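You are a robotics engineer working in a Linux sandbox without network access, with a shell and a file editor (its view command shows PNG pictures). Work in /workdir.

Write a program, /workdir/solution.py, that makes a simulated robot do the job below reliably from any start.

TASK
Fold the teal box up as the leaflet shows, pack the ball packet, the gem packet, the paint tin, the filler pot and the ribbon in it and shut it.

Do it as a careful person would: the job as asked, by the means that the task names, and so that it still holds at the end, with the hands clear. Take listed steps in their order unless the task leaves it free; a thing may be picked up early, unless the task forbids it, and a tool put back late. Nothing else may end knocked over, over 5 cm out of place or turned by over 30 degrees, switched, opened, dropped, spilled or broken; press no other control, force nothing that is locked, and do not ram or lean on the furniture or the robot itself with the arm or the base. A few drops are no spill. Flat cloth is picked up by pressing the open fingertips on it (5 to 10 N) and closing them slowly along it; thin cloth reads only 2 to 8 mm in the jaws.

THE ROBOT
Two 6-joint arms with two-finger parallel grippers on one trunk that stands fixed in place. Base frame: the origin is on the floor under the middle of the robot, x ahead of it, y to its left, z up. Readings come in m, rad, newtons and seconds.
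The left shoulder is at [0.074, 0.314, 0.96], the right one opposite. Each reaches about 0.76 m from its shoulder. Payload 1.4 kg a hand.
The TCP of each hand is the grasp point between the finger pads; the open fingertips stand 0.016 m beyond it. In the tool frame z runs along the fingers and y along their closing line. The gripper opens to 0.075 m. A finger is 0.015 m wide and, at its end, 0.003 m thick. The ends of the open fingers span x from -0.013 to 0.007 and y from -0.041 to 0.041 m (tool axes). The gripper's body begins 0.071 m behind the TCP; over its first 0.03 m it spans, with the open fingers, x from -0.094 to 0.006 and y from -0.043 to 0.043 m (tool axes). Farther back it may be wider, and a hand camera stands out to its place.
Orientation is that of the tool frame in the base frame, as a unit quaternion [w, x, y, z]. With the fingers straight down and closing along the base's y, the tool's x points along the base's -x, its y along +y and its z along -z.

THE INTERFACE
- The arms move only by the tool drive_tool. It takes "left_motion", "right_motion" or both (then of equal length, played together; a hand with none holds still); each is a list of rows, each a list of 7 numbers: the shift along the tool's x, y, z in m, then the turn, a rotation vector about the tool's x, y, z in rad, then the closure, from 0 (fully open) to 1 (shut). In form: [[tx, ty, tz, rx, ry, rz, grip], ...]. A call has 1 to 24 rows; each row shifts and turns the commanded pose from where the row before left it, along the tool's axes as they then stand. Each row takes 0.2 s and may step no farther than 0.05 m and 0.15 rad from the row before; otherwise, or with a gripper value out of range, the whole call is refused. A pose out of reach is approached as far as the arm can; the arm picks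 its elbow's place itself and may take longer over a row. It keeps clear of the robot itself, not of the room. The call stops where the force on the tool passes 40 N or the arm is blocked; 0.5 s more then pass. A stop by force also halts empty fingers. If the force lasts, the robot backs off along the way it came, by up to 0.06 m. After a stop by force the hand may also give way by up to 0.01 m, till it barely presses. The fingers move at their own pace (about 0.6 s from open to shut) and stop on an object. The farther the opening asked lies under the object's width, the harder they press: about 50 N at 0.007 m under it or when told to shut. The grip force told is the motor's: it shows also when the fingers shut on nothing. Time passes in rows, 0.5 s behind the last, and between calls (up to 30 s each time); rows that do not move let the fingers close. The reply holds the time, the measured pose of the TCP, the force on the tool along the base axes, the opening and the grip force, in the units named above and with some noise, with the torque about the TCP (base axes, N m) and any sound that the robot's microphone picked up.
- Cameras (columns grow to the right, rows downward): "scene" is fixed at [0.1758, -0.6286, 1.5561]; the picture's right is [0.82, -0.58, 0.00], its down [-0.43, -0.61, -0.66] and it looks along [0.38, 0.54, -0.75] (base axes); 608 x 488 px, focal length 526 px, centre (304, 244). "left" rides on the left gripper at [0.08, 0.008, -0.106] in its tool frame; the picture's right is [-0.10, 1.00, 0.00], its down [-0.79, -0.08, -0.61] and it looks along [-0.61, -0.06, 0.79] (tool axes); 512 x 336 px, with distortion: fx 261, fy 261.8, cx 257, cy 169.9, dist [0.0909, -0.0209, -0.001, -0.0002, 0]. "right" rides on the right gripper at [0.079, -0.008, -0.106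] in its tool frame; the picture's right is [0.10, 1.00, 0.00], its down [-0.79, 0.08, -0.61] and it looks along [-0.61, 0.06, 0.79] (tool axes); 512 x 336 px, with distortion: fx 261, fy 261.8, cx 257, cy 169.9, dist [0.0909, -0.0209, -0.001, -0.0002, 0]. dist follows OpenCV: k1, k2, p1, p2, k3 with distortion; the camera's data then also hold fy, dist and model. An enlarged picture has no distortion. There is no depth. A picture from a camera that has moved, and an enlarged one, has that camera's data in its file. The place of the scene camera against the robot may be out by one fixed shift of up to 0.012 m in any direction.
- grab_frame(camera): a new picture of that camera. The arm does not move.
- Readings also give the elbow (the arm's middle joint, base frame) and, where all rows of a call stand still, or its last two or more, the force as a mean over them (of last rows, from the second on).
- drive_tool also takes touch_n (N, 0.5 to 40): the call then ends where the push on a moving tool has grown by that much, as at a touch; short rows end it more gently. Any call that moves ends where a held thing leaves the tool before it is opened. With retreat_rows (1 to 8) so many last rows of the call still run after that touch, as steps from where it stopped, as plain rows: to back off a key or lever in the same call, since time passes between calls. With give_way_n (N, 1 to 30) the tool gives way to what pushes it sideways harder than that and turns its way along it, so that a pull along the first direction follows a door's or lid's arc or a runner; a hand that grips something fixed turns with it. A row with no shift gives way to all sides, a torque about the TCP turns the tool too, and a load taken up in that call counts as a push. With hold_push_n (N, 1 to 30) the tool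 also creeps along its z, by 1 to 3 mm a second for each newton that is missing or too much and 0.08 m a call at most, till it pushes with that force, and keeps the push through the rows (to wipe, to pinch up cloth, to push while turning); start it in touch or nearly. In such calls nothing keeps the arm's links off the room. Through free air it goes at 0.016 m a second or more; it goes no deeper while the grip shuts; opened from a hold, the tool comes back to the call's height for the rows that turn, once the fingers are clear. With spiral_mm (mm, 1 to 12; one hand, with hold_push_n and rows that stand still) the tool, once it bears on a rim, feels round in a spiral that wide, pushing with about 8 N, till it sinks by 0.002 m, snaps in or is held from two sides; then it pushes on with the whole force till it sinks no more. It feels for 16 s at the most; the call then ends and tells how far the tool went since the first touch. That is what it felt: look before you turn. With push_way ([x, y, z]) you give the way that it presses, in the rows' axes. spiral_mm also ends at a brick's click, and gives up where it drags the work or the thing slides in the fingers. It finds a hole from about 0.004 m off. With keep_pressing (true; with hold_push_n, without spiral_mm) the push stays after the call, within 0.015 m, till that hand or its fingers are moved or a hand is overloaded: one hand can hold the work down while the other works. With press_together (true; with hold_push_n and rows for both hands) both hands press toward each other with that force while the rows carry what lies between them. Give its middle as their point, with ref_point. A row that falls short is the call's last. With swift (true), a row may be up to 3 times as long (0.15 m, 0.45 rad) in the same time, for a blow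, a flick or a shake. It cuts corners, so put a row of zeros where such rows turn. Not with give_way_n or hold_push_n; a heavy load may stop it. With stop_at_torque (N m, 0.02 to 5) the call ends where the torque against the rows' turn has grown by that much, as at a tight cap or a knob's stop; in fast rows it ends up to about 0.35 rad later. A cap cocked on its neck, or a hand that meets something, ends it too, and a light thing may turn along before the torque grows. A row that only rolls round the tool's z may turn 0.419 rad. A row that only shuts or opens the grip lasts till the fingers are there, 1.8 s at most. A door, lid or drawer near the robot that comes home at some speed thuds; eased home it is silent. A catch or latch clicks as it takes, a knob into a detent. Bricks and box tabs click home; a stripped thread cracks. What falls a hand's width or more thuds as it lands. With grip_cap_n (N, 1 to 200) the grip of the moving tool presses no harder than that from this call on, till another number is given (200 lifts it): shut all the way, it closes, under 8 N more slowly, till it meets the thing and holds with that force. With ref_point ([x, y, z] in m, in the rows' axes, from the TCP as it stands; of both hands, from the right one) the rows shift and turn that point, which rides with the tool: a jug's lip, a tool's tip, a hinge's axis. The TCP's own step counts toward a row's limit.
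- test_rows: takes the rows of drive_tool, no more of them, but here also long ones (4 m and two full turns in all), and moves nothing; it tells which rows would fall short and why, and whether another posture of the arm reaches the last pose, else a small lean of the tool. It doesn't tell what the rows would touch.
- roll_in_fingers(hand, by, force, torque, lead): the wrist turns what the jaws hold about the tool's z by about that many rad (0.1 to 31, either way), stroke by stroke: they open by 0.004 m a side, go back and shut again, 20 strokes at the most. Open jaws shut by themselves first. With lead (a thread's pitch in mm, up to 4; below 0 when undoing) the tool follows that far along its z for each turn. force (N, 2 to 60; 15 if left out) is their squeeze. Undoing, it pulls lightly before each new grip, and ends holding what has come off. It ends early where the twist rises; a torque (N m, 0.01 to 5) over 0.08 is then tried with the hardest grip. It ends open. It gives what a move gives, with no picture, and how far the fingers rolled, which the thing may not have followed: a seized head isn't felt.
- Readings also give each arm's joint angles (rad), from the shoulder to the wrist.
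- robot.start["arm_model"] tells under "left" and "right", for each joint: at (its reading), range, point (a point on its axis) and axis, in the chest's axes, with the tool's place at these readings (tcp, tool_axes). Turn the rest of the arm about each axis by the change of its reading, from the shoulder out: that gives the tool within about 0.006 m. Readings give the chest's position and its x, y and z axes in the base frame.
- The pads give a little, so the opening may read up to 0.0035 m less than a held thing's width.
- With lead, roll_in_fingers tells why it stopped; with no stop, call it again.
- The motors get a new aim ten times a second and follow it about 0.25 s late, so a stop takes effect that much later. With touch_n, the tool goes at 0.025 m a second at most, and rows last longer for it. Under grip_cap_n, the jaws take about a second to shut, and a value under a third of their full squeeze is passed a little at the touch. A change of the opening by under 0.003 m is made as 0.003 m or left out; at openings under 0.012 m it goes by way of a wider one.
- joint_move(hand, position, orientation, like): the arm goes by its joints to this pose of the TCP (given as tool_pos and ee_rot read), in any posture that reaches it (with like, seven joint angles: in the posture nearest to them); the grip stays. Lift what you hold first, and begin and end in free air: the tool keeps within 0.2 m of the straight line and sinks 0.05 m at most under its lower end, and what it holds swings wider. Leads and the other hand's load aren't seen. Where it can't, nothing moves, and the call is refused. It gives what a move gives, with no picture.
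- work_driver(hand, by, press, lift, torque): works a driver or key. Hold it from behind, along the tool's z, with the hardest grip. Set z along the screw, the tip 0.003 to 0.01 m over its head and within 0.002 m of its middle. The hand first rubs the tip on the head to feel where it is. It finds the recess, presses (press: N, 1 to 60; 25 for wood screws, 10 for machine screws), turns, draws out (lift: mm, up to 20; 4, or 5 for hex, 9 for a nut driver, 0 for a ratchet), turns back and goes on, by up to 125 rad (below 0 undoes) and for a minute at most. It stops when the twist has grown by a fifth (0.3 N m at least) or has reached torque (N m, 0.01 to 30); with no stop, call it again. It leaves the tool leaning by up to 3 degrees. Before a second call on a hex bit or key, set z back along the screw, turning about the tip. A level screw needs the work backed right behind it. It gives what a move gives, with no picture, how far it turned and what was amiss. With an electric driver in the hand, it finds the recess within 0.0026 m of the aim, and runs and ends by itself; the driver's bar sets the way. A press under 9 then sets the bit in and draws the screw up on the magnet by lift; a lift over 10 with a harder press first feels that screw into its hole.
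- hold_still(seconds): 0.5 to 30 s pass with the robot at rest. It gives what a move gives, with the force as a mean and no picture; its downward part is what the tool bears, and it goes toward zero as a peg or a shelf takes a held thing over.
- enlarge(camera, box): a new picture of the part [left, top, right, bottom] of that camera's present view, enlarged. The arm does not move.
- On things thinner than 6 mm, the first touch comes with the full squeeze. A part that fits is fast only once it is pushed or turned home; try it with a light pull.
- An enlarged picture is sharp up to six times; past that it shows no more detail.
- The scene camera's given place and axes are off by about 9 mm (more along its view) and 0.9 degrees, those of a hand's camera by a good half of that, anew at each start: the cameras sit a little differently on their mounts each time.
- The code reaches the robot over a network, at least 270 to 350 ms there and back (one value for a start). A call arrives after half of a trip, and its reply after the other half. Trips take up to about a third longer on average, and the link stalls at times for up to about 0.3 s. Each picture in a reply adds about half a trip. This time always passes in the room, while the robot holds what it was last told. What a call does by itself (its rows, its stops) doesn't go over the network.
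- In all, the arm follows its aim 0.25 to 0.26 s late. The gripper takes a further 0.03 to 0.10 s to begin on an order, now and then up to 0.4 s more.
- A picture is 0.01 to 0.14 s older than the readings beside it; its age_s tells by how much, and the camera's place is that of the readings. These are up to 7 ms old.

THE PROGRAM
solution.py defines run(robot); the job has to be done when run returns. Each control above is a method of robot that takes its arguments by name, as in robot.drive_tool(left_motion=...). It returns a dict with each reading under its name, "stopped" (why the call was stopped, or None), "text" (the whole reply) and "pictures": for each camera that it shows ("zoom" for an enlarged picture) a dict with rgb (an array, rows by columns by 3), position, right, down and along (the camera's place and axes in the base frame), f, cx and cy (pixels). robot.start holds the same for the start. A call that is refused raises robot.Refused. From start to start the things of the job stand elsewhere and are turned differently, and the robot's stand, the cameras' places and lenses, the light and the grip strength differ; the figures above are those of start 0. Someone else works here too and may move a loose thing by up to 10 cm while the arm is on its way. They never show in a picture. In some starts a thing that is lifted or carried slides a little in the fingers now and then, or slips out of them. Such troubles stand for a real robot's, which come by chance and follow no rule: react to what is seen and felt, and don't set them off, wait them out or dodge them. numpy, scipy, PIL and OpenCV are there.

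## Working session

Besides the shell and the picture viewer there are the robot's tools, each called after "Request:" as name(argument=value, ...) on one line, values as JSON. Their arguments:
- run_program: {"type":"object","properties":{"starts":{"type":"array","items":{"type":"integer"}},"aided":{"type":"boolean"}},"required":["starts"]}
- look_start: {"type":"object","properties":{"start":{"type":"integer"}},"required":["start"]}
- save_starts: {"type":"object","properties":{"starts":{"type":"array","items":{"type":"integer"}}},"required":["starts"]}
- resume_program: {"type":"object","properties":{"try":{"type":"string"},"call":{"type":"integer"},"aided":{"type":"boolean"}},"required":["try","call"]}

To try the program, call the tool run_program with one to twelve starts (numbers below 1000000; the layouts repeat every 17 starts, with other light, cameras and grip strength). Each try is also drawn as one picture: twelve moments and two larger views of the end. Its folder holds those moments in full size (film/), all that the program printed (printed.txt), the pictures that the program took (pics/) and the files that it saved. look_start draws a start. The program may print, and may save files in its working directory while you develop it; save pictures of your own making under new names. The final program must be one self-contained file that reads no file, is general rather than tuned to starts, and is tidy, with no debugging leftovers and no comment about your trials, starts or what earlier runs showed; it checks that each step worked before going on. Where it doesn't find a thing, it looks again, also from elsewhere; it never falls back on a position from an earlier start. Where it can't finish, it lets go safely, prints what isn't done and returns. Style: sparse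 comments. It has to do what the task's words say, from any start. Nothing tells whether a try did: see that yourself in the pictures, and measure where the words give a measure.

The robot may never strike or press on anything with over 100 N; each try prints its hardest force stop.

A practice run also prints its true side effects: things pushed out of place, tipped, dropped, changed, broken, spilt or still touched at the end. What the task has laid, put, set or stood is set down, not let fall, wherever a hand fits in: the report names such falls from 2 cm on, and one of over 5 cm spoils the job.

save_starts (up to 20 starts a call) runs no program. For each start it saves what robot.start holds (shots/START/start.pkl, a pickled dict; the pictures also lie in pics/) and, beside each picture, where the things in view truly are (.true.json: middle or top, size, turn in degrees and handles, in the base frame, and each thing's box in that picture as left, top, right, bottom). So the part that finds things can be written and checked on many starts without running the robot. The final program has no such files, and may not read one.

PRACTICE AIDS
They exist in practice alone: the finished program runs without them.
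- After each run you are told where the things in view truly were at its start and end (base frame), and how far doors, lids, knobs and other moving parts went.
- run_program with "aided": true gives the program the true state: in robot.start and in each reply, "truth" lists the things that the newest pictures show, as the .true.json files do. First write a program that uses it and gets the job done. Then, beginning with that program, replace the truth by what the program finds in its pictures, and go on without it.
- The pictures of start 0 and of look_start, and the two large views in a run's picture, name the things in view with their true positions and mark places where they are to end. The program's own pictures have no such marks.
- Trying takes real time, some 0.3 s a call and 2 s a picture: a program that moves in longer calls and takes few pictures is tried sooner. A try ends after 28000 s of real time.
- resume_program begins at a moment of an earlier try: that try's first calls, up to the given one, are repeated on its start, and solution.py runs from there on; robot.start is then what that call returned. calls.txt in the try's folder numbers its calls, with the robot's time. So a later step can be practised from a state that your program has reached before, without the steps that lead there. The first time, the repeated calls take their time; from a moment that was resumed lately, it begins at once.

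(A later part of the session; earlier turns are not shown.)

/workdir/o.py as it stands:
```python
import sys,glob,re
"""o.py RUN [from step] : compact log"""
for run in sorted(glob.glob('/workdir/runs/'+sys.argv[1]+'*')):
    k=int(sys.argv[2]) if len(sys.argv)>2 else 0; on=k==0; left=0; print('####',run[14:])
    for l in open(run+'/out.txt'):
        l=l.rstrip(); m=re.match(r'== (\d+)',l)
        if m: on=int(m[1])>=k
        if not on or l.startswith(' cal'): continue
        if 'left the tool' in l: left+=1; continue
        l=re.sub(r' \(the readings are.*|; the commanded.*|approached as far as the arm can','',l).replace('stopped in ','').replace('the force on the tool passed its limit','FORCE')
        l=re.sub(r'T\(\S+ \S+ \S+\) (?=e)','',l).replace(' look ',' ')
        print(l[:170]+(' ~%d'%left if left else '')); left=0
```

Request:
run_program(starts=[0,2,4,7,9,11,14], aided=true)

```text
start 0: the program ran to its end; ended at 1483 s after 600 calls; force stops 0; side effects: none; picture: runs/070_start0/film.png
truly, at the start (base frame, m): teal box middle [0.507, -0.121, 0.741], turned 179.0 degrees; ball packet middle [0.526, 0.318, 0.758], turned 34.0 degrees; teal box inside top [0.507, -0.123, 0.743], turned 179.0 degrees; gem packet middle [0.605, 0.275, 0.757], turned 34.0 degrees; paint tin middle [0.586, 0.161, 0.758], turned 34.0 degrees; filler pot middle [0.652, 0.206, 0.758], turned 34.0 degrees; ribbon middle [0.539, 0.23, 0.757], turned 34.0 degrees; teal box right side middle [0.399, -0.119, 0.741], turned to -0.0 degrees (shut 90.0, open 0.0); teal box right front ear middle [0.401, -0.007, 0.741], turned to -0.0 degrees (shut 90.0, open 0.0); teal box right back ear middle [0.397, -0.232, 0.741], turned to 0.0 degrees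 (shut 90.0, open 0.0); teal box front wall middle [0.509, -0.008, 0.741], turned to -0.0 degrees (shut 90.0, open 0.0); teal box wall top middle [0.509, 0.022, 0.741], turned to -0.0 degrees (shut 90.0, open 0.0); teal box inner wall middle [0.51, 0.051, 0.741], turned to -0.0 degrees (shut 90.0, open 0.0); teal box back wall middle [0.505, -0.234, 0.741], turned to -0.0 degrees (shut 90.0, open 0.0); teal box right lid wing middle [0.406, -0.344, 0.741], turned to 0.0 degrees (shut 90.0, open 0.0); teal box left side middle [0.615, -0.123, 0.741], turned to -0.0 degrees (shut 90.0, open 0.0)
truly, at the end (base frame, m): teal box middle [0.403, -0.028, 0.742], turned -179.0 degrees; ball packet middle [0.526, 0.318, 0.758], turned 34.0 degrees; gem packet middle [0.605, 0.275, 0.757], turned 34.0 degrees; paint tin middle [0.586, 0.161, 0.758], turned 34.0 degrees; filler pot middle [0.652, 0.206, 0.758], turned 34.0 degrees; ribbon middle [0.539, 0.23, 0.757], turned 34.0 degrees; teal box lid flap middle [0.409, -0.353, 0.742], turned to 0.0 degrees (shut 90.0, open 0.0); teal box right lid wing middle [0.31, -0.255, 0.742], turned to 0.1 degrees (shut 90.0, open 0.0); teal box lid middle [0.407, -0.25, 0.741], turned to 0.0 degrees (shut 90.0, open 0.0); teal box left lid wing middle [0.505, -0.251, 0.742], turned to 0.1 degrees (shut 90.0, open 0.0); supplies board middle [0.565, 0.262, 0.758], turned 34.0 degrees; teal box right back ear middle [0.349, -0.114, 0.771], turned to 87.6 degrees (shut 90.0, open 0.0); teal box back wall middle [0.405, -0.142, 0.741], turned to -0.0 degrees (shut 90.0, open 0.0)
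truly, parts that move: teal box right side turns from 90 (shut) to 0 (open) degrees: -0 at the start, -0 to 135.5 on the way, 83.1 at the end; teal box right front ear turns from 90 (shut) to 0 (open) degrees: -0 at the start, -2.3 to 131.4 on the way, 113.6 at the end; teal box right back ear turns from 90 (shut) to 0 (open) degrees: 0 at the start, -2.3 to 148.6 on the way, 87.6 at the end; teal box front wall turns from 90 (shut) to 0 (open) degrees: -0 at the start, -2.1 to 78 on the way, 5.8 at the end; teal box wall top turns from 90 (shut) to 0 (open) degrees: -0 at the start, -0.1 to 157.8 on the way, 154.5 at the end; teal box inner wall turns from 90 (shut) to 0 (open) degrees: -0 at the start, -3.1 to 25.7 on the way, 24.7 at the end; teal box back wall turns from 90 (shut) to 0 (open) degrees: -0 at the start, -0.6 to 9.1 on the way, -0 at the end; teal box right lid wing turns from 90 (shut) to 0 (open) degrees: 0 at the start, 0 to 0.1 on the way, 0.1 at the end

start 2: the program ran to its end; ended at 2105 s after 923 calls; force stops 1, the hardest at 40 N; side effects: none; picture: runs/070_start2/film.png
truly, at the start (base frame, m): teal box middle [0.464, -0.191, 0.741], turned 162.0 degrees; ball packet middle [0.401, 0.279, 0.758], turned 47.0 degrees; teal box inside top [0.464, -0.192, 0.743], turned 162.0 degrees; gem packet middle [0.487, 0.253, 0.757], turned 47.0 degrees; paint tin middle [0.493, 0.138, 0.758], turned 47.0 degrees; filler pot middle [0.548, 0.197, 0.758], turned 47.0 degrees; ribbon middle [0.432, 0.195, 0.757], turned 47.0 degrees; teal box right front ear middle [0.397, -0.05, 0.741], turned to -0.0 degrees (shut 90.0, open 0.0); teal box right side middle [0.361, -0.157, 0.741], turned to -0.0 degrees (shut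 90.0, open 0.0); supplies board middle [0.451, 0.232, 0.758], turned 47.0 degrees; teal box right back ear middle [0.326, -0.264, 0.741], turned to 0.0 degrees (shut 90.0, open 0.0); teal box front wall middle [0.499, -0.083, 0.741], turned to -0.0 degrees (shut 90.0, open 0.0); teal box wall top middle [0.509, -0.055, 0.741], turned to -0.0 degrees (shut 90.0, open 0.0); teal box inner wall middle [0.518, -0.027, 0.741], turned to -0.0 degrees (shut 90.0, open 0.0); teal box back wall middle [0.429, -0.299, 0.741], turned to -0.0 degrees (shut 90.0, open 0.0); teal box right lid wing middle [0.301, -0.374, 0.741], turned to 0.0 degrees (shut 90.0, open 0.0)
truly, at the end (base frame, m): teal box middle [0.402, -0.07, 0.741], turned 179.0 degrees; ball packet middle [0.401, 0.279, 0.758], turned 47.0 degrees; teal box inside top [0.402, -0.072, 0.743], turned 179.0 degrees; paint tin middle [0.493, 0.138, 0.758], turned 47.0 degrees; filler pot middle [0.548, 0.197, 0.758], turned 47.0 degrees; teal box lid flap middle [0.398, -0.383, 0.761], turned to 63.5 degrees (shut 90.0, open 0.0); teal box right lid wing middle [0.323, -0.294, 0.762], turned to 91.6 degrees (shut 90.0, open 0.0); teal box lid middle [0.399, -0.291, 0.742], turned to -0.6 degrees (shut 90.0, open 0.0); teal box left lid wing middle [0.478, -0.296, 0.762], turned to 85.2 degrees (shut 90.0, open 0.0); supplies board middle [0.451, 0.232, 0.758], turned 47.0 degrees; teal box right back ear middle [0.348, -0.154, 0.768], turned to 87.1 degrees (shut 90.0, open 0.0); teal box back wall middle [0.401, -0.183, 0.742], turned to 0.5 degrees (shut 90.0, open 0.0); teal box left back ear middle [0.454, -0.156, 0.769], turned to 86.7 degrees (shut 90.0, open 0.0)
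truly, parts that move: teal box right front ear turns from 90 (shut) to 0 (open) degrees: -0 at the start, -2.6 to 157 on the way, 89.6 at the end; teal box right side turns from 90 (shut) to 0 (open) degrees: -0 at the start, -0 to 134.5 on the way, 89.4 at the end; teal box right back ear turns from 90 (shut) to 0 (open) degrees: 0 at the start, -1.8 to 148.8 on the way, 87.1 at the end; teal box front wall turns from 90 (shut) to 0 (open) degrees: -0 at the start, -3.8 to 120.9 on the way, 89.6 at the end; teal box wall top turns from 90 (shut) to 0 (open) degrees: -0 at the start, -0.1 to 92.7 on the way, 80.8 at the end; teal box inner wall turns from 90 (shut) to 0 (open) degrees: -0 at the start, -1.8 to 109.8 on the way, 98.3 at the end; teal box back wall turns from 90 (shut) to 0 (open) degrees: -0 at the start, -0.8 to 89.5 on the way, 0.5 at the end; teal box right lid wing turns from 90 (shut) to 0 (open) degrees: 0 at the start, 0 to 154.3 on the way, 91.6 at the end

start 4: the program ran to its end; ended at 1766 s after 844 calls; force stops 1, the hardest at 40 N; side effects: none; picture: runs/070_start4/film.png
truly, at the start (base frame, m): teal box middle [0.4, -0.189, 0.741], turned 152.0 degrees; ball packet middle [0.481, 0.148, 0.758], turned 132.0 degrees; teal box inside top [0.4, -0.19, 0.743], turned 152.0 degrees; gem packet middle [0.514, 0.231, 0.757], turned 132.0 degrees; paint tin middle [0.63, 0.226, 0.758], turned 132.0 degrees; filler pot middle [0.576, 0.286, 0.758], turned 132.0 degrees; ribbon middle [0.567, 0.171, 0.757], turned 132.0 degrees; teal box right side middle [0.304, -0.139, 0.741], turned to -0.0 degrees (shut 90.0, open 0.0); teal box right front ear middle [0.357, -0.039, 0.741], turned to -0.0 degrees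 (shut 90.0, open 0.0); supplies board middle [0.532, 0.193, 0.758], turned 132.0 degrees; teal box right back ear middle [0.253, -0.239, 0.741], turned to 0.0 degrees (shut 90.0, open 0.0); teal box front wall middle [0.453, -0.088, 0.741], turned to -0.0 degrees (shut 90.0, open 0.0); teal box wall top middle [0.467, -0.062, 0.741], turned to -0.0 degrees (shut 90.0, open 0.0); teal box inner wall middle [0.48, -0.036, 0.741], turned to -0.0 degrees (shut 90.0, open 0.0); teal box back wall middle [0.348, -0.289, 0.741], turned to -0.0 degrees (shut 90.0, open 0.0); teal box right lid wing middle [0.21, -0.343, 0.741], turned to 0.0 degrees (shut 90.0, open 0.0)
truly, at the end (base frame, m): teal box middle [0.386, -0.043, 0.741], turned -180.0 degrees; ball packet middle [0.422, -0.016, 0.753], turned -179.0 degrees; teal box inside top [0.386, -0.045, 0.743], turned -180.0 degrees; gem packet middle [0.345, -0.048, 0.752], turned -179.0 degrees; paint tin middle [0.355, -0.006, 0.753], turned 103.0 degrees; filler pot middle [0.363, -0.096, 0.753], turned 42.0 degrees; ribbon middle [0.412, -0.066, 0.752], turned 27.0 degrees; teal box lid flap middle [0.389, -0.352, 0.799], turned to 54.6 degrees (shut 90.0, open 0.0); teal box right lid wing middle [0.312, -0.263, 0.787], turned to 93.3 degrees (shut 90.0, open 0.0); teal box lid middle [0.388, -0.263, 0.766], turned to -2.0 degrees (shut 90.0, open 0.0); teal box left lid wing middle [0.467, -0.262, 0.787], turned to 85.8 degrees (shut 90.0, open 0.0); teal box back wall middle [0.387, -0.156, 0.747], turned to 11.6 degrees (shut 90.0, open 0.0); teal box right back ear middle [0.334, -0.128, 0.769], turned to 88.1 degrees (shut 90.0, open 0.0); supplies board middle [0.532, 0.193, 0.758], turned 132.0 degrees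; teal box left back ear middle [0.44, -0.127, 0.769], turned to 87.9 degrees (shut 90.0, open 0.0)
truly, parts that move: teal box right side turns from 90 (shut) to 0 (open) degrees: -0 at the start, -0 to 125.7 on the way, 88.9 at the end; teal box right front ear turns from 90 (shut) to 0 (open) degrees: -0 at the start, -1.6 to 130 on the way, 89.6 at the end; teal box right back ear turns from 90 (shut) to 0 (open) degrees: 0 at the start, 0 to 148.6 on the way, 88.1 at the end; teal box front wall turns from 90 (shut) to 0 (open) degrees: -0 at the start, -3.8 to 90.4 on the way, 89.5 at the end; teal box wall top turns from 90 (shut) to 0 (open) degrees: -0 at the start, -0.1 to 105.6 on the way, 82.2 at the end; teal box inner wall turns from 90 (shut) to 0 (open) degrees: -0 at the start, -1.6 to 108.3 on the way, 96.9 at the end; teal box back wall turns from 90 (shut) to 0 (open) degrees: -0 at the start, -0.8 to 89 on the way, 11.6 at the end; teal box right lid wing turns from 90 (shut) to 0 (open) degrees: 0 at the start, 0 to 156.6 on the way, 93.3 at the end

start 7: the program ran to its end; ended at 1894 s after 904 calls; force stops 2, the hardest at 42 N; side effects: none; picture: runs/070_start7/film.png
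truly, at the start (base frame, m): teal box middle [0.4, -0.177, 0.741], turned 173.0 degrees; ball packet middle [0.422, 0.274, 0.758], turned 70.0 degrees; teal box inside top [0.4, -0.179, 0.743], turned 173.0 degrees; gem packet middle [0.511, 0.283, 0.757], turned 70.0 degrees; paint tin middle [0.561, 0.179, 0.758], turned 70.0 degrees; filler pot middle [0.589, 0.254, 0.758], turned 70.0 degrees; ribbon middle [0.483, 0.208, 0.757], turned 70.0 degrees; teal box right front ear middle [0.306, -0.053, 0.741], turned to -0.0 degrees (shut 90.0, open 0.0); teal box right side middle [0.292, -0.165, 0.741], turned to -0.0 degrees (shut 90.0, open 0.0); teal box front wall middle [0.413, -0.065, 0.741], turned to -0.0 degrees (shut 90.0, open 0.0); teal box wall top middle [0.417, -0.035, 0.741], turned to -0.0 degrees (shut 90.0, open 0.0); teal box inner wall middle [0.42, -0.006, 0.741], turned to -0.0 degrees (shut 90.0, open 0.0); supplies board middle [0.486, 0.25, 0.758], turned 70.0 degrees; teal box right back ear middle [0.279, -0.276, 0.741], turned to 0.0 degrees (shut 90.0, open 0.0); teal box back wall middle [0.386, -0.29, 0.741], turned to -0.0 degrees (shut 90.0, open 0.0); teal box left front ear middle [0.52, -0.078, 0.741], turned to -0.0 degrees (shut 90.0, open 0.0)
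truly, at the end (base frame, m): teal box middle [0.385, -0.019, 0.741], turned 179.0 degrees; ball packet middle [0.422, 0.009, 0.753], turned -1.0 degrees; teal box inside top [0.385, -0.02, 0.743], turned 179.0 degrees; gem packet middle [0.344, -0.026, 0.752], turned -1.0 degrees; paint tin middle [0.352, 0.014, 0.753], turned -9.0 degrees; filler pot middle [0.361, -0.075, 0.753], turned -21.0 degrees; ribbon middle [0.412, -0.044, 0.752], turned -37.0 degrees; teal box lid flap middle [0.381, -0.328, 0.794], turned to 56.0 degrees (shut 90.0, open 0.0); teal box right lid wing middle [0.306, -0.238, 0.783], turned to 90.8 degrees (shut 90.0, open 0.0); teal box lid middle [0.382, -0.238, 0.762], turned to -2.1 degrees (shut 90.0, open 0.0); teal box left lid wing middle [0.461, -0.24, 0.783], turned to 85.0 degrees (shut 90.0, open 0.0); supplies board middle [0.486, 0.25, 0.758], turned 70.0 degrees; teal box back wall middle [0.384, -0.131, 0.746], turned to 10.2 degrees (shut 90.0, open 0.0); teal box right back ear middle [0.332, -0.102, 0.768], turned to 87.7 degrees (shut 90.0, open 0.0); teal box left back ear middle [0.437, -0.104, 0.769], turned to 88.0 degrees (shut 90.0, open 0.0)
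truly, parts that move: teal box right front ear turns from 90 (shut) to 0 (open) degrees: -0 at the start, -0.6 to 130.5 on the way, 89.6 at the end; teal box right side turns from 90 (shut) to 0 (open) degrees: -0 at the start, -0 to 123.1 on the way, 89.6 at the end; teal box front wall turns from 90 (shut) to 0 (open) degrees: -0 at the start, -4.7 to 90.5 on the way, 89.5 at the end; teal box wall top turns from 90 (shut) to 0 (open) degrees: -0 at the start, -0.1 to 101.7 on the way, 82.7 at the end; teal box inner wall turns from 90 (shut) to 0 (open) degrees: -0 at the start, -2 to 107.7 on the way, 96.4 at the end; teal box right back ear turns from 90 (shut) to 0 (open) degrees: 0 at the start, 0 to 148 on the way, 87.7 at the end; teal box back wall turns from 90 (shut) to 0 (open) degrees: -0 at the start, -0.8 to 88.1 on the way, 10.2 at the end; teal box left front ear turns from 90 (shut) to 0 (open) degrees: -0 at the start, -20.6 to 130.8 on the way, 89.6 at the end

start 9: the program ran to its end; ended at 1766 s after 797 calls; force stops 2, the hardest at 44 N; side effects: none; picture: runs/070_start9/film.png
truly, at the start (base frame, m): teal box middle [0.48, -0.189, 0.741], turned 168.0 degrees; ball packet middle [0.686, 0.229, 0.758], turned -77.0 degrees; teal box inside top [0.48, -0.191, 0.743], turned 168.0 degrees; gem packet middle [0.617, 0.171, 0.757], turned -77.0 degrees; paint tin middle [0.518, 0.23, 0.758], turned -77.0 degrees; filler pot middle [0.537, 0.152, 0.758], turned -77.0 degrees; ribbon middle [0.599, 0.249, 0.757], turned -77.0 degrees; teal box right side middle [0.374, -0.167, 0.741], turned to -0.0 degrees (shut 90.0, open 0.0); teal box right front ear middle [0.397, -0.057, 0.741], turned to -0.0 degrees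 (shut 90.0, open 0.0); teal box right back ear middle [0.351, -0.278, 0.741], turned to 0.0 degrees (shut 90.0, open 0.0); teal box front wall middle [0.503, -0.078, 0.741], turned to -0.0 degrees (shut 90.0, open 0.0); teal box wall top middle [0.509, -0.049, 0.741], turned to -0.0 degrees (shut 90.0, open 0.0); teal box inner wall middle [0.515, -0.02, 0.741], turned to -0.0 degrees (shut 90.0, open 0.0); teal box back wall middle [0.457, -0.3, 0.741], turned to -0.0 degrees (shut 90.0, open 0.0); teal box right lid wing middle [0.339, -0.39, 0.741], turned to 0.0 degrees (shut 90.0, open 0.0); teal box left side middle [0.586, -0.211, 0.741], turned to -0.0 degrees (shut 90.0, open 0.0)
truly, at the end (base frame, m): teal box middle [0.387, -0.019, 0.741], turned -178.0 degrees; ball packet middle [0.686, 0.229, 0.758], turned -77.0 degrees; teal box inside top [0.387, -0.021, 0.743], turned -178.0 degrees; gem packet middle [0.617, 0.171, 0.757], turned -77.0 degrees; paint tin middle [0.518, 0.23, 0.758], turned -77.0 degrees; filler pot middle [0.537, 0.152, 0.758], turned -77.0 degrees; ribbon middle [0.599, 0.249, 0.757], turned -77.0 degrees; teal box lid flap middle [0.395, -0.332, 0.761], turned to 63.5 degrees (shut 90.0, open 0.0); teal box right lid wing middle [0.317, -0.246, 0.763], turned to 92.6 degrees (shut 90.0, open 0.0); teal box lid middle [0.393, -0.241, 0.742], turned to -0.9 degrees (shut 90.0, open 0.0); teal box left lid wing middle [0.469, -0.242, 0.763], turned to 91.4 degrees (shut 90.0, open 0.0); teal box back wall middle [0.39, -0.133, 0.742], turned to 0.8 degrees (shut 90.0, open 0.0); teal box right back ear middle [0.337, -0.105, 0.768], turned to 87.0 degrees (shut 90.0, open 0.0)
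truly, parts that move: teal box right side turns from 90 (shut) to 0 (open) degrees: -0 at the start, -0 to 138 on the way, 89.5 at the end; teal box right front ear turns from 90 (shut) to 0 (open) degrees: -0 at the start, -6.9 to 130.6 on the way, 89.6 at the end; teal box right back ear turns from 90 (shut) to 0 (open) degrees: 0 at the start, -6.9 to 148.6 on the way, 87 at the end; teal box front wall turns from 90 (shut) to 0 (open) degrees: -0 at the start, -4.2 to 90.5 on the way, 89.5 at the end; teal box wall top turns from 90 (shut) to 0 (open) degrees: -0 at the start, -0.1 to 107.1 on the way, 82.5 at the end; teal box inner wall turns from 90 (shut) to 0 (open) degrees: -0 at the start, -2.6 to 106.3 on the way, 96.7 at the end; teal box back wall turns from 90 (shut) to 0 (open) degrees: -0 at the start, -1.2 to 88.2 on the way, 0.8 at the end; teal box right lid wing turns from 90 (shut) to 0 (open) degrees: 0 at the start, 0 to 155.6 on the way, 92.6 at the end

start 11: the program ran to its end; ended at 492 s after 214 calls; force stops 0; side effects: none; picture: runs/070_start11/film.png
truly, at the start (base frame, m): teal box middle [0.367, -0.236, 0.741], turned 157.0 degrees; ball packet middle [0.462, 0.123, 0.758], turned -128.0 degrees; teal box inside top [0.366, -0.237, 0.743], turned 157.0 degrees; gem packet middle [0.374, 0.14, 0.757], turned -128.0 degrees; paint tin middle [0.357, 0.254, 0.758], turned -128.0 degrees; filler pot middle [0.308, 0.19, 0.758], turned -128.0 degrees; ribbon middle [0.423, 0.203, 0.757], turned -128.0 degrees; teal box right front ear middle [0.31, -0.09, 0.741], turned to -0.0 degrees (shut 90.0, open 0.0); supplies board middle [0.408, 0.164, 0.758], turned -128.0 degrees; teal box front wall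 middle [0.411, -0.131, 0.741], turned to -0.0 degrees (shut 90.0, open 0.0); teal box wall top middle [0.422, -0.103, 0.741], turned to -0.0 degrees (shut 90.0, open 0.0); teal box inner wall middle [0.433, -0.076, 0.741], turned to -0.0 degrees (shut 90.0, open 0.0); teal box right side middle [0.267, -0.194, 0.741], turned to -0.0 degrees (shut 90.0, open 0.0); teal box left front ear middle [0.51, -0.173, 0.741], turned to -0.0 degrees (shut 90.0, open 0.0); teal box right back ear middle [0.224, -0.298, 0.741], turned to 0.0 degrees (shut 90.0, open 0.0); teal box left side middle [0.467, -0.277, 0.741], turned to -0.0 degrees (shut 90.0, open 0.0)
truly, at the end (base frame, m): teal box middle [0.362, -0.242, 0.742], turned 179.0 degrees; ball packet middle [0.462, 0.123, 0.758], turned -128.0 degrees; teal box inside top [0.362, -0.244, 0.743], turned 179.0 degrees; gem packet middle [0.374, 0.14, 0.757], turned -128.0 degrees; paint tin middle [0.357, 0.254, 0.758], turned -128.0 degrees; filler pot middle [0.308, 0.19, 0.758], turned -128.0 degrees; ribbon middle [0.423, 0.203, 0.757], turned -128.0 degrees; teal box right lid wing middle [0.262, -0.465, 0.742], turned to 0.8 degrees (shut 90.0, open 0.0); teal box lid middle [0.359, -0.463, 0.742], turned to -0.1 degrees (shut 90.0, open 0.0); teal box right back ear middle [0.273, -0.353, 0.767], turned to 0.1 degrees (shut 90.0, open 0.0); teal box lid flap middle [0.358, -0.567, 0.742], turned to 0.0 degrees (shut 90.0, open 0.0); teal box back wall middle [0.361, -0.355, 0.742], turned to 0.1 degrees (shut 90.0, open 0.0); teal box left lid wing middle [0.457, -0.468, 0.742], turned to 0.1 degrees (shut 90.0, open 0.0); teal box left back ear middle [0.448, -0.356, 0.768], turned to -6.8 degrees (shut 90.0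, open 0.0); teal box right side middle [0.275, -0.241, 0.767], turned to 76.5 degrees (shut 90.0, open 0.0); teal box left side middle [0.446, -0.243, 0.768], turned to 84.8 degrees (shut 90.0, open 0.0)
truly, parts that move: teal box right front ear turns from 90 (shut) to 0 (open) degrees: -0 at the start, -0 to 0.2 on the way, 0.2 at the end; teal box front wall turns from 90 (shut) to 0 (open) degrees: -0 at the start, -0 to 0.4 on the way, 0.2 at the end; teal box wall top turns from 90 (shut) to 0 (open) degrees: -0 at the start, -0 to -0 on the way, -0 at the end; teal box inner wall turns from 90 (shut) to 0 (open) degrees: -0 at the start, -0 to -0 on the way, -0 at the end; teal box right side turns from 90 (shut) to 0 (open) degrees: -0 at the start, -0 to 130.1 on the way, 76.5 at the end; teal box left front ear turns from 90 (shut) to 0 (open) degrees: -0 at the start, -18.2 to -0 on the way, -6.6 at the end; teal box right back ear turns from 90 (shut) to 0 (open) degrees: 0 at the start, 0 to 0.1 on the way, 0.1 at the end; teal box left side turns from 90 (shut) to 0 (open) degrees: -0 at the start, -0 to 144.4 on the way, 84.8 at the end

start 14: the program ran to its end; ended at 1014 s after 465 calls; force stops 0; side effects: none; picture: runs/070_start14/film.png
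truly, at the start (base frame, m): teal box middle [0.4, -0.221, 0.741], turned 176.0 degrees; ball packet middle [0.499, 0.128, 0.758], turned -136.0 degrees; teal box inside top [0.4, -0.222, 0.743], turned 176.0 degrees; gem packet middle [0.415, 0.158, 0.757], turned -136.0 degrees; paint tin middle [0.415, 0.274, 0.758], turned -136.0 degrees; filler pot middle [0.357, 0.218, 0.758], turned -136.0 degrees; ribbon middle [0.473, 0.213, 0.757], turned -136.0 degrees; teal box right front ear middle [0.299, -0.102, 0.741], turned to -0.0 degrees (shut 90.0, open 0.0); teal box right side middle [0.292, -0.214, 0.741], turned to -0.0 degrees (shut 90.0, open 0.0); teal box wall top middle [0.409, -0.078, 0.741], turned to -0.0 degrees (shut 90.0, open 0.0); teal box front wall middle [0.407, -0.108, 0.741], turned to -0.0 degrees (shut 90.0, open 0.0); teal box inner wall middle [0.411, -0.048, 0.741], turned to -0.0 degrees (shut 90.0, open 0.0); supplies board middle [0.452, 0.177, 0.758], turned -136.0 degrees; teal box right back ear middle [0.285, -0.326, 0.741], turned to 0.0 degrees (shut 90.0, open 0.0); teal box left front ear middle [0.515, -0.115, 0.741], turned to -0.0 degrees (shut 90.0, open 0.0); teal box back wall middle [0.393, -0.334, 0.741], turned to -0.0 degrees (shut 90.0, open 0.0)
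truly, at the end (base frame, m): teal box middle [0.395, -0.123, 0.742], turned 178.0 degrees; ball packet middle [0.499, 0.128, 0.758], turned -136.0 degrees; teal box inside top [0.395, -0.125, 0.743], turned 178.0 degrees; gem packet middle [0.415, 0.158, 0.757], turned -136.0 degrees; paint tin middle [0.415, 0.274, 0.758], turned -136.0 degrees; filler pot middle [0.357, 0.218, 0.758], turned -136.0 degrees; ribbon middle [0.473, 0.213, 0.757], turned -136.0 degrees; teal box lid flap middle [0.383, -0.447, 0.742], turned to 0.0 degrees (shut 90.0, open 0.0); teal box right lid wing middle [0.289, -0.344, 0.742], turned to 0.6 degrees (shut 90.0, open 0.0); teal box lid middle [0.387, -0.344, 0.741], turned to 0.0 degrees (shut 90.0, open 0.0); teal box left lid wing middle [0.485, -0.351, 0.742], turned to 0.2 degrees (shut 90.0, open 0.0); teal box right back ear middle [0.332, -0.205, 0.775], turned to 87.8 degrees (shut 90.0, open 0.0); teal box back wall middle [0.391, -0.236, 0.742], turned to -0.0 degrees (shut 90.0, open 0.0); teal box left back ear middle [0.446, -0.21, 0.77], turned to 87.2 degrees (shut 90.0, open 0.0); supplies board middle [0.452, 0.177, 0.758], turned -136.0 degrees; teal box right side middle [0.307, -0.12, 0.767], turned to 75.2 degrees (shut 90.0, open 0.0)
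truly, parts that move: teal box right front ear turns from 90 (shut) to 0 (open) degrees: -0 at the start, -1.8 to 130 on the way, 76.5 at the end; teal box right side turns from 90 (shut) to 0 (open) degrees: -0 at the start, -0 to 127.5 on the way, 75.2 at the end; teal box wall top turns from 90 (shut) to 0 (open) degrees: -0 at the start, -0.1 to 99.9 on the way, 58.4 at the end; teal box front wall turns from 90 (shut) to 0 (open) degrees: -0 at the start, -2.7 to 90.5 on the way, 50.9 at the end; teal box inner wall turns from 90 (shut) to 0 (open) degrees: -0 at the start, -0 to 14 on the way, 1.5 at the end; teal box right back ear turns from 90 (shut) to 0 (open) degrees: 0 at the start, 0 to 148.7 on the way, 87.8 at the end; teal box left front ear turns from 90 (shut) to 0 (open) degrees: -0 at the start, -23.1 to 131.4 on the way, 84.5 at the end; teal box back wall turns from 90 (shut) to 0 (open) degrees: -0 at the start, -1.6 to 8.9 on the way, -0 at the end
```

```bash
cd /workdir; python3 o.py 070_start7 8 | grep -v UNSHOWN | cut -c1-160 | head -90
```

```text
#### 070_start7
== 8 the wings and the flap #449 t=962
 #487 r n157 0.84 e(0 -10 -1.2 z1.3) back 0/? fw 8/?
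 #506 r n125 0.87 e(3 -12 -1.1 z0.7) fw 17/17
 #524 r n164 0.92 e(3 -13 -1.6 z0.7) fw 84/85
 #547 r n105 0.93 e(3 -11 -0.2 z-0.2) nw 15/19
 #568 r n100 0.97 e(4 -10 -1.5 z-0.3) nw 72/72 ~1
 #586 r n92 0.98 e(4 -14 -1.6 z-0.5) nw 91/91
 #605 r n131 0.95 e(2 -12 -0.7 z-0.6) flap 19/18
 #626 r n126 0.93 e(3 -12 -1.7 z-0.9) flap 62/61 ~1
== 9 packing #628 t=1330
  #651 ball packet 0.92 z8 [  8. -10.]
  #662 in hand None 0.72 w39.2 10N
  #674 ball packet 1.00 seat [36. 27.] true in box (36 27 12) yaw -1 tilt 0
  #677 gem packet 0.97 z8 [  5. -10.]
  #687 in hand None 0.72 w33.6 6N
  #698 gem packet 0.97 seat [-40.  -4.] true in box (-40 -4 11) yaw -1 tilt 0
  #700 paint tin 0.82 z8 [  4. -11.]
  #711 in hand None 0.72 w44.0 12N
  #723 paint tin 0.77 seat [-30.  40.] true in box (-30 39 12) yaw -7 tilt 0
  #725 filler pot 0.96 z8 [  3. -13.]
  #736 in hand None 0.72 w47.0 6N
  #748 filler pot 0.93 seat [-23. -54.] true in box (-23 -56 12) yaw -21 tilt 0
  #751 ribbon 0.96 z8 [  7. -11.]
  #761 in hand None 0.72 w43.4 7N
  #774 ribbon 1.00 seat [ 26. -25.] true in box (27 -25 11) yaw -37 tilt 0
  #777 ball packet 0.99 seat [35. 28.] true in box (36 27 12) yaw -1 tilt 0
  #780 gem packet 0.98 seat [-40.  -4.] true in box (-40 -4 11) yaw -1 tilt 0
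  #783 no paint tin (span 0.04)
  #785 paint tin 0.83 seat [-34.  41.] true in box (-30 39 12) yaw -7 tilt 0
  #789 filler pot 0.93 seat [-23. -55.] true in box (-23 -56 12) yaw -21 tilt 0
  #792 ribbon 0.99 seat [ 26. -25.] true in box (27 -25 11) yaw -37 tilt 0
== 10 shutting the lid #792 t=1648
  ! #809 right hand out of reach, : row 19 (row 19: the arm would meet the other arm; short by 0.017 m and 0.07 rad)
Trouble with shutting the lid: the arm would meet the other arm
  ! #810 left hand out of reach, : row 1 (row 1: the arm would meet the other arm; short by 0.017 m and 0.035 rad)
The left hand can't withdraw: the arm would meet the other arm
 #821 r n249 0.78 e(2 -9 -0.4 z-0.6) back 4/6 lid 0/-2 flap 46/56
 #833 r n65 0.52 BAD e(5 -6 0.8 z-2.9) flap 46/56
  ! #844 right hand out of reach, : row 19 (row 19: the arm would meet the other arm; short by 0.014 m and 0.07 rad)
Trouble with shutting the lid: the arm would meet the other arm
  ! #845 left hand out of reach, : row 1 (row 1: the arm would meet the other arm; short by 0.021 m and 0.035 rad)
The left hand can't withdraw: the arm would meet the other arm
 #853 r n151 0.90 e(3 -6 -1.1 z-1.0) back 2/7 lid 3/-2 flap 57/56
  ! #870 right hand out of reach, : row 19 (row 19: the arm would meet the other arm; short by 0.018 m and 0.07 rad)
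Trouble with shutting the lid: the arm would meet the other arm
  ! #871 left hand out of reach, : row 1 (row 1: the arm would meet the other arm; short by 0.02 m and 0.035 rad)
The left hand can't withdraw: the arm would meet the other arm
 #879 r n146 0.88 e(4 -4 -1.5 z-0.4) back 3/10 lid 5/-2 flap 57/56 fw 82/85
  ! #896 right hand out of reach, : row 19 (row 19: the arm would meet the other arm; short by 0.018 m and 0.07 rad)
Trouble with shutting the lid: the arm would meet the other arm
  ! #897 left hand out of reach, : row 1 (row 1: the arm would meet the other arm; short by 0.019 m and 0.035 rad)
The left hand can't withdraw: the arm would meet the other arm
GAVE UP
== end #904 t=1894 T(0.385 -0.019 -1) back 10 flap 56 nbe 88 nw 91 fbe 88 fw 85
```

```bash
cd /workdir; for s in 2 9; do python3 o.py 070_start$s 9 | grep -v UNSHOWN | cut -c1-160 | head -24; done; python3 o.py 070_start11 1 | grep -v UNSHOWN | cut -c1-160 | head -30
```

```text
#### 070_start2
== 9 packing #786 t=1748
Trouble with packing: the paint tin isn't to be seen
  #824 no filler pot (span 0.15)
  #824 no ribbon (span 0.15)
Trouble with packing: the paint tin isn't to be seen
  #858 no filler pot (span 0.15)
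  #858 no ribbon (span 0.15)
Trouble with packing: the paint tin isn't to be seen
  #892 no filler pot (span 0.15)
  #892 no ribbon (span 0.15)
Trouble with packing: the paint tin isn't to be seen
GAVE UP
== end #923 t=2104 T(0.402 -0.070 -1) flap 64 nbe 87 nw 92 fbe 87 fw 85
#### 070_start9
== 9 packing #668 t=1421
Trouble with packing: the gem packet isn't to be seen
  #704 no ball packet (span 0.15)
  #706 no ball packet (span 0.15)
  #708 no ball packet (span 0.15)
Trouble with packing: the gem packet isn't to be seen
  #736 no ball packet (span 0.15)
  #738 no ball packet (span 0.15)
  #740 no ball packet (span 0.15)
  #742 no ball packet (span 0.15)
  #744 no ball packet (span 0.15)
  #746 no ball packet (span 0.15)
  #748 no ball packet (span 0.15)
  #750 no ball packet (span 0.28)
  #752 no ball packet (span 0.28)
  #754 no ball packet (span 0.28)
  #756 no ball packet (span 0.28)
  #758 no ball packet (span 0.28)
  #760 no ball packet (span 0.28)
  #762 no ball packet (span 0.28)
Trouble with packing: the ball packet isn't to be seen
  #768 no ball packet (span 0.15)
  #770 no ball packet (span 0.15)
#### 070_start11
== 1 the side walls #36 t=85
 #53 r n97 0.98 e(-12 -0 -0.2 z0.4) far 18/18
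A pinch is broken off: the card isn't in the fingers ~2
 #70 r n95 0.97 e(-12 -1 -0.1 z0.8) far 36/36
 #88 r n139 0.85 e(-13 -1 -0.1 z0.8) far 85/85 ffe -0/-7 fbe 0/-7
 #118 r n92 0.88 e(-9 1 -0.2 z1.4) near 19/19 fbe 0/-7
 #138 r n90 0.88 e(-10 0 0.4 z1.6) near 77/76 ffe -1/-7 ~1
== 2 gauging the left arm #140 t=283
Trouble with gauging the left arm: too few views show the box
Trouble with gauging the left arm: too few views show the box
Trouble with gauging the left arm: too few views show the box
Trouble with gauging the left arm: too few views show the box
GAVE UP
== end #214 t=492 T(0.362 -0.242 -1) near 76 far 85 fbe -7
```

```bash
cd /workdir; cat src/c_see.py; python3 o.py 070_start11 2 | cut -c1-160 | head -20; cat o.py
```

```text
class View:
    """A picture freed of its lens's distortion; read is where the camera was read to be, pose where it is."""

    def __init__(self, picture):
        u, _, vt = np.linalg.svd(np.column_stack([picture["right"], picture["down"], picture["along"]]))
        self.read = self.pose = frame(u @ vt, picture["position"])
        self.f = np.array([picture["f"], picture.get("fy", picture["f"])])
        self.centre = np.array([picture["cx"], picture["cy"]]) - 0.5
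        K = np.array([[self.f[0], 0, self.centre[0]], [0, self.f[1], self.centre[1]], [0, 0, 1]])
        rgb = np.asarray(picture["rgb"], np.float32)
        self.size = np.array(rgb.shape[1::-1])
        maps = cv2.initUndistortRectifyMap(K, np.array(picture.get("dist", np.zeros(5)), float), None, K,
                                           rgb.shape[1::-1], cv2.CV_32FC1)
        self.valid = cv2.erode(cv2.remap(np.ones(rgb.shape[:2], np.float32), *maps, cv2.INTER_NEAREST),
                               np.ones((5, 5)), borderValue=0)
        self.rgb = cv2.GaussianBlur(cv2.remap(rgb, *maps, cv2.INTER_CUBIC).clip(0, 255), (0, 0), 0.6)
        self.teal = tealness(self.rgb)

    @property
    def eye(self):
        return self.pose[:3, 3]

    def project(self, points):
        c = apply(inv(self.pose), points)
        return np.where(c[..., 2:] > 0.02, c[..., :2] / np.maximum(c[..., 2:], 0.02) * self.f + self.centre, -1e3)

    def rays(self, uv):
        n = (uv - self.centre) / self.f
        return np.concatenate([n, np.ones_like(n[..., :1])], -1) @ self.pose[:3, :3].T

    def holds(self, uv):
        return sample(self.valid, uv) > 0.99

    def gradient(self, points, normal):
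        """How a shift of each point moves its picture along the normal (px per m)."""
        c = apply(inv(self.pose), points)
        n = normal * self.f
        return np.c_[n, -(n * c[:, :2]).sum(1) / c[:, 2]] / c[:, 2:] @ self.pose[:3, :3].T


def sample(image, uv):
    if uv.size == 0:
        return np.zeros(uv.shape[:-1] + image.shape[2:], np.float32)
    grid = uv.astype(np.float32).reshape(len(uv), -1, 2)
    return cv2.remap(image, grid, None, cv2.INTER_LINEAR).reshape(uv.shape[:-1] + image.shape[2:])


def tealness(rgb):
    """About 0.3 or more on the card, near 0 on grey, below 0 on wood."""
    r, g, b = np.moveaxis(rgb, -1, 0)
    return (np.minimum(g, b + 0.25 * g) - r) / (g + 12)


class Rim:
    """The points of the card's edges where a view should pass from teal to something else."""

    def __init__(self, box, view, panels=NAMES, width=1.0):
        chosen = np.isin(RIM_PANEL, [NAMES.index(n) for n in panels])
        panel = RIM_PANEL[chosen]
        F = np.array(list(box.frames.values()))[panel]
        at = np.einsum("nij,nj->ni", F[:, :3, :3], RIM_AT[chosen]) + F[:, :3, 3]
        uv = view.project(at)
        along = view.project(at + 0.001 * np.einsum("nij,nj->ni", F[:, :3, :3], RIM_WAY[chosen])) - uv
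        length = np.linalg.norm(along, axis=1)
        keep = view.holds(uv) & (length > 0.1)
        panel, at, uv = panel[keep], at[keep], uv[keep]
        normal = along[keep, ::-1] * [1, -1] / length[keep, None]
        steps = np.array([-2.5 * width, -0.3, 0.3, 1.8 * width])
        steps = np.r_[steps, -steps[[3, 0]]]
        depth, teal = box.hit(view.eye, view.rays(uv + normal * steps[:, None, None]).reshape(-1, 3))
        depth, teal = depth.reshape(6, -1), teal.reshape(6, -1)
        bare = depth[1:3].min(0) > (at - view.eye) @ view.pose[:3, 2] - 0.005
        falls = teal[0] & teal[1] & ~teal[2] & ~teal[3]
        rises = teal[5] & teal[2] & ~teal[1] & ~teal[4]
        keep = bare & (falls | rises)
        self.panel, self.at, self.uv = panel[keep], at[keep], uv[keep]
        self.normal = (normal * np.where(falls, 1, -1)[:, None])[keep]

    def score(self, view):
        inner, outer = (sample(view.teal, self.uv + k * self.normal) for k in (-2.5, 1.3))
        return np.where(np.abs(inner) < 0.1, -0.02, np.clip(inner.clip(None, 0.45) - outer, 0, 0.3) - 0.12).sum()

    def offsets(self, view, reach):
        """How far along its normal each point's nearest edge lies; nan where there is none."""
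        steps = np.arange(-reach - 3, reach + 3.1, 0.5)
        uv = self.uv[:, None] + self.normal[:, None] * steps[:, None]
        rgb = sample(view.rgb, uv)
        green, teal = rgb[..., 1] - rgb[..., 0], tealness(rgb)
        drop = green[:, 3:-7] - green[:, 7:-3]
        before, peak, after = drop[:, :-2], drop[:, 1:-1], drop[:, 2:]
        inner, outer = teal[:, 2:-10], np.minimum(teal[:, 9:-3], teal[:, 11:-1])
        good = (peak >= before) & (peak > after) & (peak > 3) & (inner > 0.16) & (outer < 0.65 * inner - 0.02)
        good &= view.holds(uv[:, 6:-6])
        place = steps[6:-6] + 0.25 * (before - after) / np.minimum(before - 2 * peak + after, -1e-3)
        place = np.where(good, place, np.inf)
        best = place[np.arange(len(place)), np.abs(place).argmin(1)]
        return np.where(np.isfinite(best), best, np.nan)


LYING = np.array([0.03, 0.03, 0.002, 0.008, 0.008, 0.2])
LOOSE = np.array([0.05, 0.05, 0.05, 0.2, 0.2, 0.2])


class Fit:
    """The box fitted to the edges in a view; slack tells how many degrees each crease may be off."""

    def __init__(self, box, view, slack=None, play=LYING, reaches=(12, 8, 5, 3, 2, 2), panels=NAMES):
        spread = np.r_[play, [(slack or {}).get(n, 1.0) * RAD for n in CREASES]]
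        total = np.zeros(len(spread))
        self.box, self.count, self.share = box, 0, 0.0
        for reach in reaches:
            rim = Rim(box, view, panels)
            off = rim.offsets(view, reach)
            found = np.isfinite(off)
            if found.sum() < 20:
                return
            at, g, off = rim.at[found], view.gradient(rim.at[found], rim.normal[found]), off[found]
            hinges = [(apply(box.frames[n], PANELS[n][1]), box.frames[n][:3, :3] @ PANELS[n][2]) for n in CREASES]
            swing = np.column_stack([np.cross(at - point, g) @ axis for point, axis in hinges])
            J = np.c_[g, np.cross(at - box.pose[:3, 3], g), swing * SWINGS[rim.panel[found]]]
            scale, step = max(0.5, reach / 4), np.zeros(len(spread))
            for _ in range(5):
                weight = 0.3 / scale ** 2 / (1 + ((off - J @ step) / scale) ** 2) ** 2
                info = J.T @ (J * weight[:, None]) + np.diag(spread ** -2)
                step = np.linalg.solve(info, J.T @ (weight * off) - total / spread ** 2)
            total += step
            pose = frame(rot(step[3:6]) @ box.pose[:3, :3], box.pose[:3, 3] + step[:3])
            box = Box(pose, {n: box.fold[n] + turn / RAD for n, turn in zip(CREASES, step[6:])})
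        met = np.zeros(len(found), bool)
        met[found] = np.abs(off - J @ step) < 1.2
        shown = met | (np.abs(sample(view.teal, rim.uv - 2.5 * rim.normal)) > 0.1)
        self.box, self.count, self.share = box, met.sum(), met.sum() / shown.sum()
        self.covariance = np.linalg.inv(info)
        self.doubt = np.sqrt(np.diag(self.covariance))
        self.panel, self.met = rim.panel[shown], met[shown]

    @property
    def good(self):
        return self.count > (40 if self.share > 0.85 else 60) and self.share > 0.6 and self.doubt[:2].max() < 0.003

    def shows(self, crease):
        """Whether the edges of this panel are where the fit has them."""
        met = self.met[self.panel == NAMES.index("inner" if crease == "top" else crease)]
        return met.sum() >= 6 and met.mean() > 0.5 and self.doubt[6 + CREASES.index(crease)] < 3 * RAD


def swung(box, view, unsure):
    """The box with each of these creases at the angle in its range that suits the view best."""
    for crease, (low, high) in unsure.items():
        later = set(list(unsure)[list(unsure).index(crease) + 1:])
        panels = [n for n in NAMES if crease in lineage(n) and not later & set(lineage(n))]
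        boxes = [box.folded({crease: angle}) for angle in np.arange(low, high + 1, 1.5)]
        box = max(boxes, key=lambda b: Rim(b, view, panels).score(view))
    return box


def guesses(box, view, span, turn, count=5):
    """Poses on the table near the box's own at which its outline suits the view."""
    step = max(0.006, span / 14)
    zoom = view.f[0] / np.linalg.norm(view.eye - box.pose[:3, 3])
    rim = Rim(box, view, width=5 * zoom / 500)
    if len(rim.at) < 20:
        return []
    pick = np.linspace(0, len(rim.at) - 1, 120).astype(int)
    at, across = rim.at[pick], view.rays(rim.normal[pick] + view.centre) - view.pose[:3, 2]
    across *= 0.8 * step / np.linalg.norm(across, axis=1)[:, None]
    teal = cv2.GaussianBlur((view.teal.clip(0.05, 0.3) - 0.05) * view.valid, (0, 0), 0.5 * step * zoom)
    shifts = np.array([(x, y, 0) for x in np.arange(-span, span + 1e-6, step) for y in np.arange(-span, span + 1e-6, step)])
    scored = []
    for yaw in np.arange(-turn, turn + 1e-6, step / 0.2):
        T = about(box.pose[:3, 3], Z * yaw)
        inner, outer = (view.project(apply(T, at + k * across) + shifts[:, None]) for k in (-1, 1))
        score = ((sample(teal, inner) - sample(teal, outer)) * view.holds(outer)).sum(1)
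        scored += [(score[i], frame(None, shifts[i]) @ T @ box.pose) for i in np.argsort(-score)[:3]]
    poses = []
    for _, pose in sorted(scored, key=lambda s: -s[0]):
        if all(gap(pose, p)[0] > 2.5 * step or gap(pose, p)[1] > 12 * step for p in poses):
            poses.append(pose)
    return poses[:count]


def find_box(box, view, unsure=None, play=LYING, span=0.13, turn=0.6, reaches=(12, 8, 5, 3, 2, 2)):
    """Fits the box near where it was, else farther off; unsure gives the range of creases that have moved."""
    unsure = unsure or {}
    settled = [n for n in NAMES if not set(lineage(n)) & set(unsure)]
    slack = {n: 2 for n in CREASES if abs(box.fold[n]) > 5} | dict.fromkeys(unsure, 8)

    def attempt(pose):
        fit = Fit(box.moved(pose), view, slack, play, reaches, settled)
        if not unsure:
            return fit
        found = swung(fit.box if fit.count > 30 else box.moved(pose), view, unsure)
        return Fit(found.moved(lying(*found.spot)), view, slack, play, (6, 4, 3, 2, 2))

    fits = [attempt(box.pose)]
    for reach, swing in ((0.03, 0.15), (span, turn)):
        if fits[0].good and fits[0].share > 0.7:
            break
        fits += [attempt(pose) for pose in guesses(box, view, reach, swing, 3)]
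        fits.sort(key=lambda f: -f.count * f.share)
    return fits[0]
#### 070_start11
== 2 gauging the left arm #140 t=283
Trouble with gauging the left arm: too few views show the box
Trouble with gauging the left arm: too few views show the box
Trouble with gauging the left arm: too few views show the box
Trouble with gauging the left arm: too few views show the box
GAVE UP
== end #214 t=492 T(0.362 -0.242 -1) near 76 far 85 fbe -7
import sys,glob,re
"""o.py RUN [from step] : compact log"""
for run in sorted(glob.glob('/workdir/runs/'+sys.argv[1]+'*')):
    k=int(sys.argv[2]) if len(sys.argv)>2 else 0; on=k==0; left=0; print('####',run[14:])
    for l in open(run+'/out.txt'):
        l=l.rstrip(); m=re.match(r'== (\d+)',l)
        if m: on=int(m[1])>=k
        if not on or l.startswith(' cal'): continue
        if 'left the tool' in l: left+=1; continue
        l=re.sub(r' \(the readings are.*|; the commanded.*|approached as far as the arm can','',l).replace('stopped in ','').replace('the force on the tool passed its limit','FORCE')
        l=re.sub(r'T\(\S+ \S+ \S+\) (?=e)','',l).replace(' look ',' ')
        print(l[:170]+(' ~%d'%left if left else '')); left=0
```

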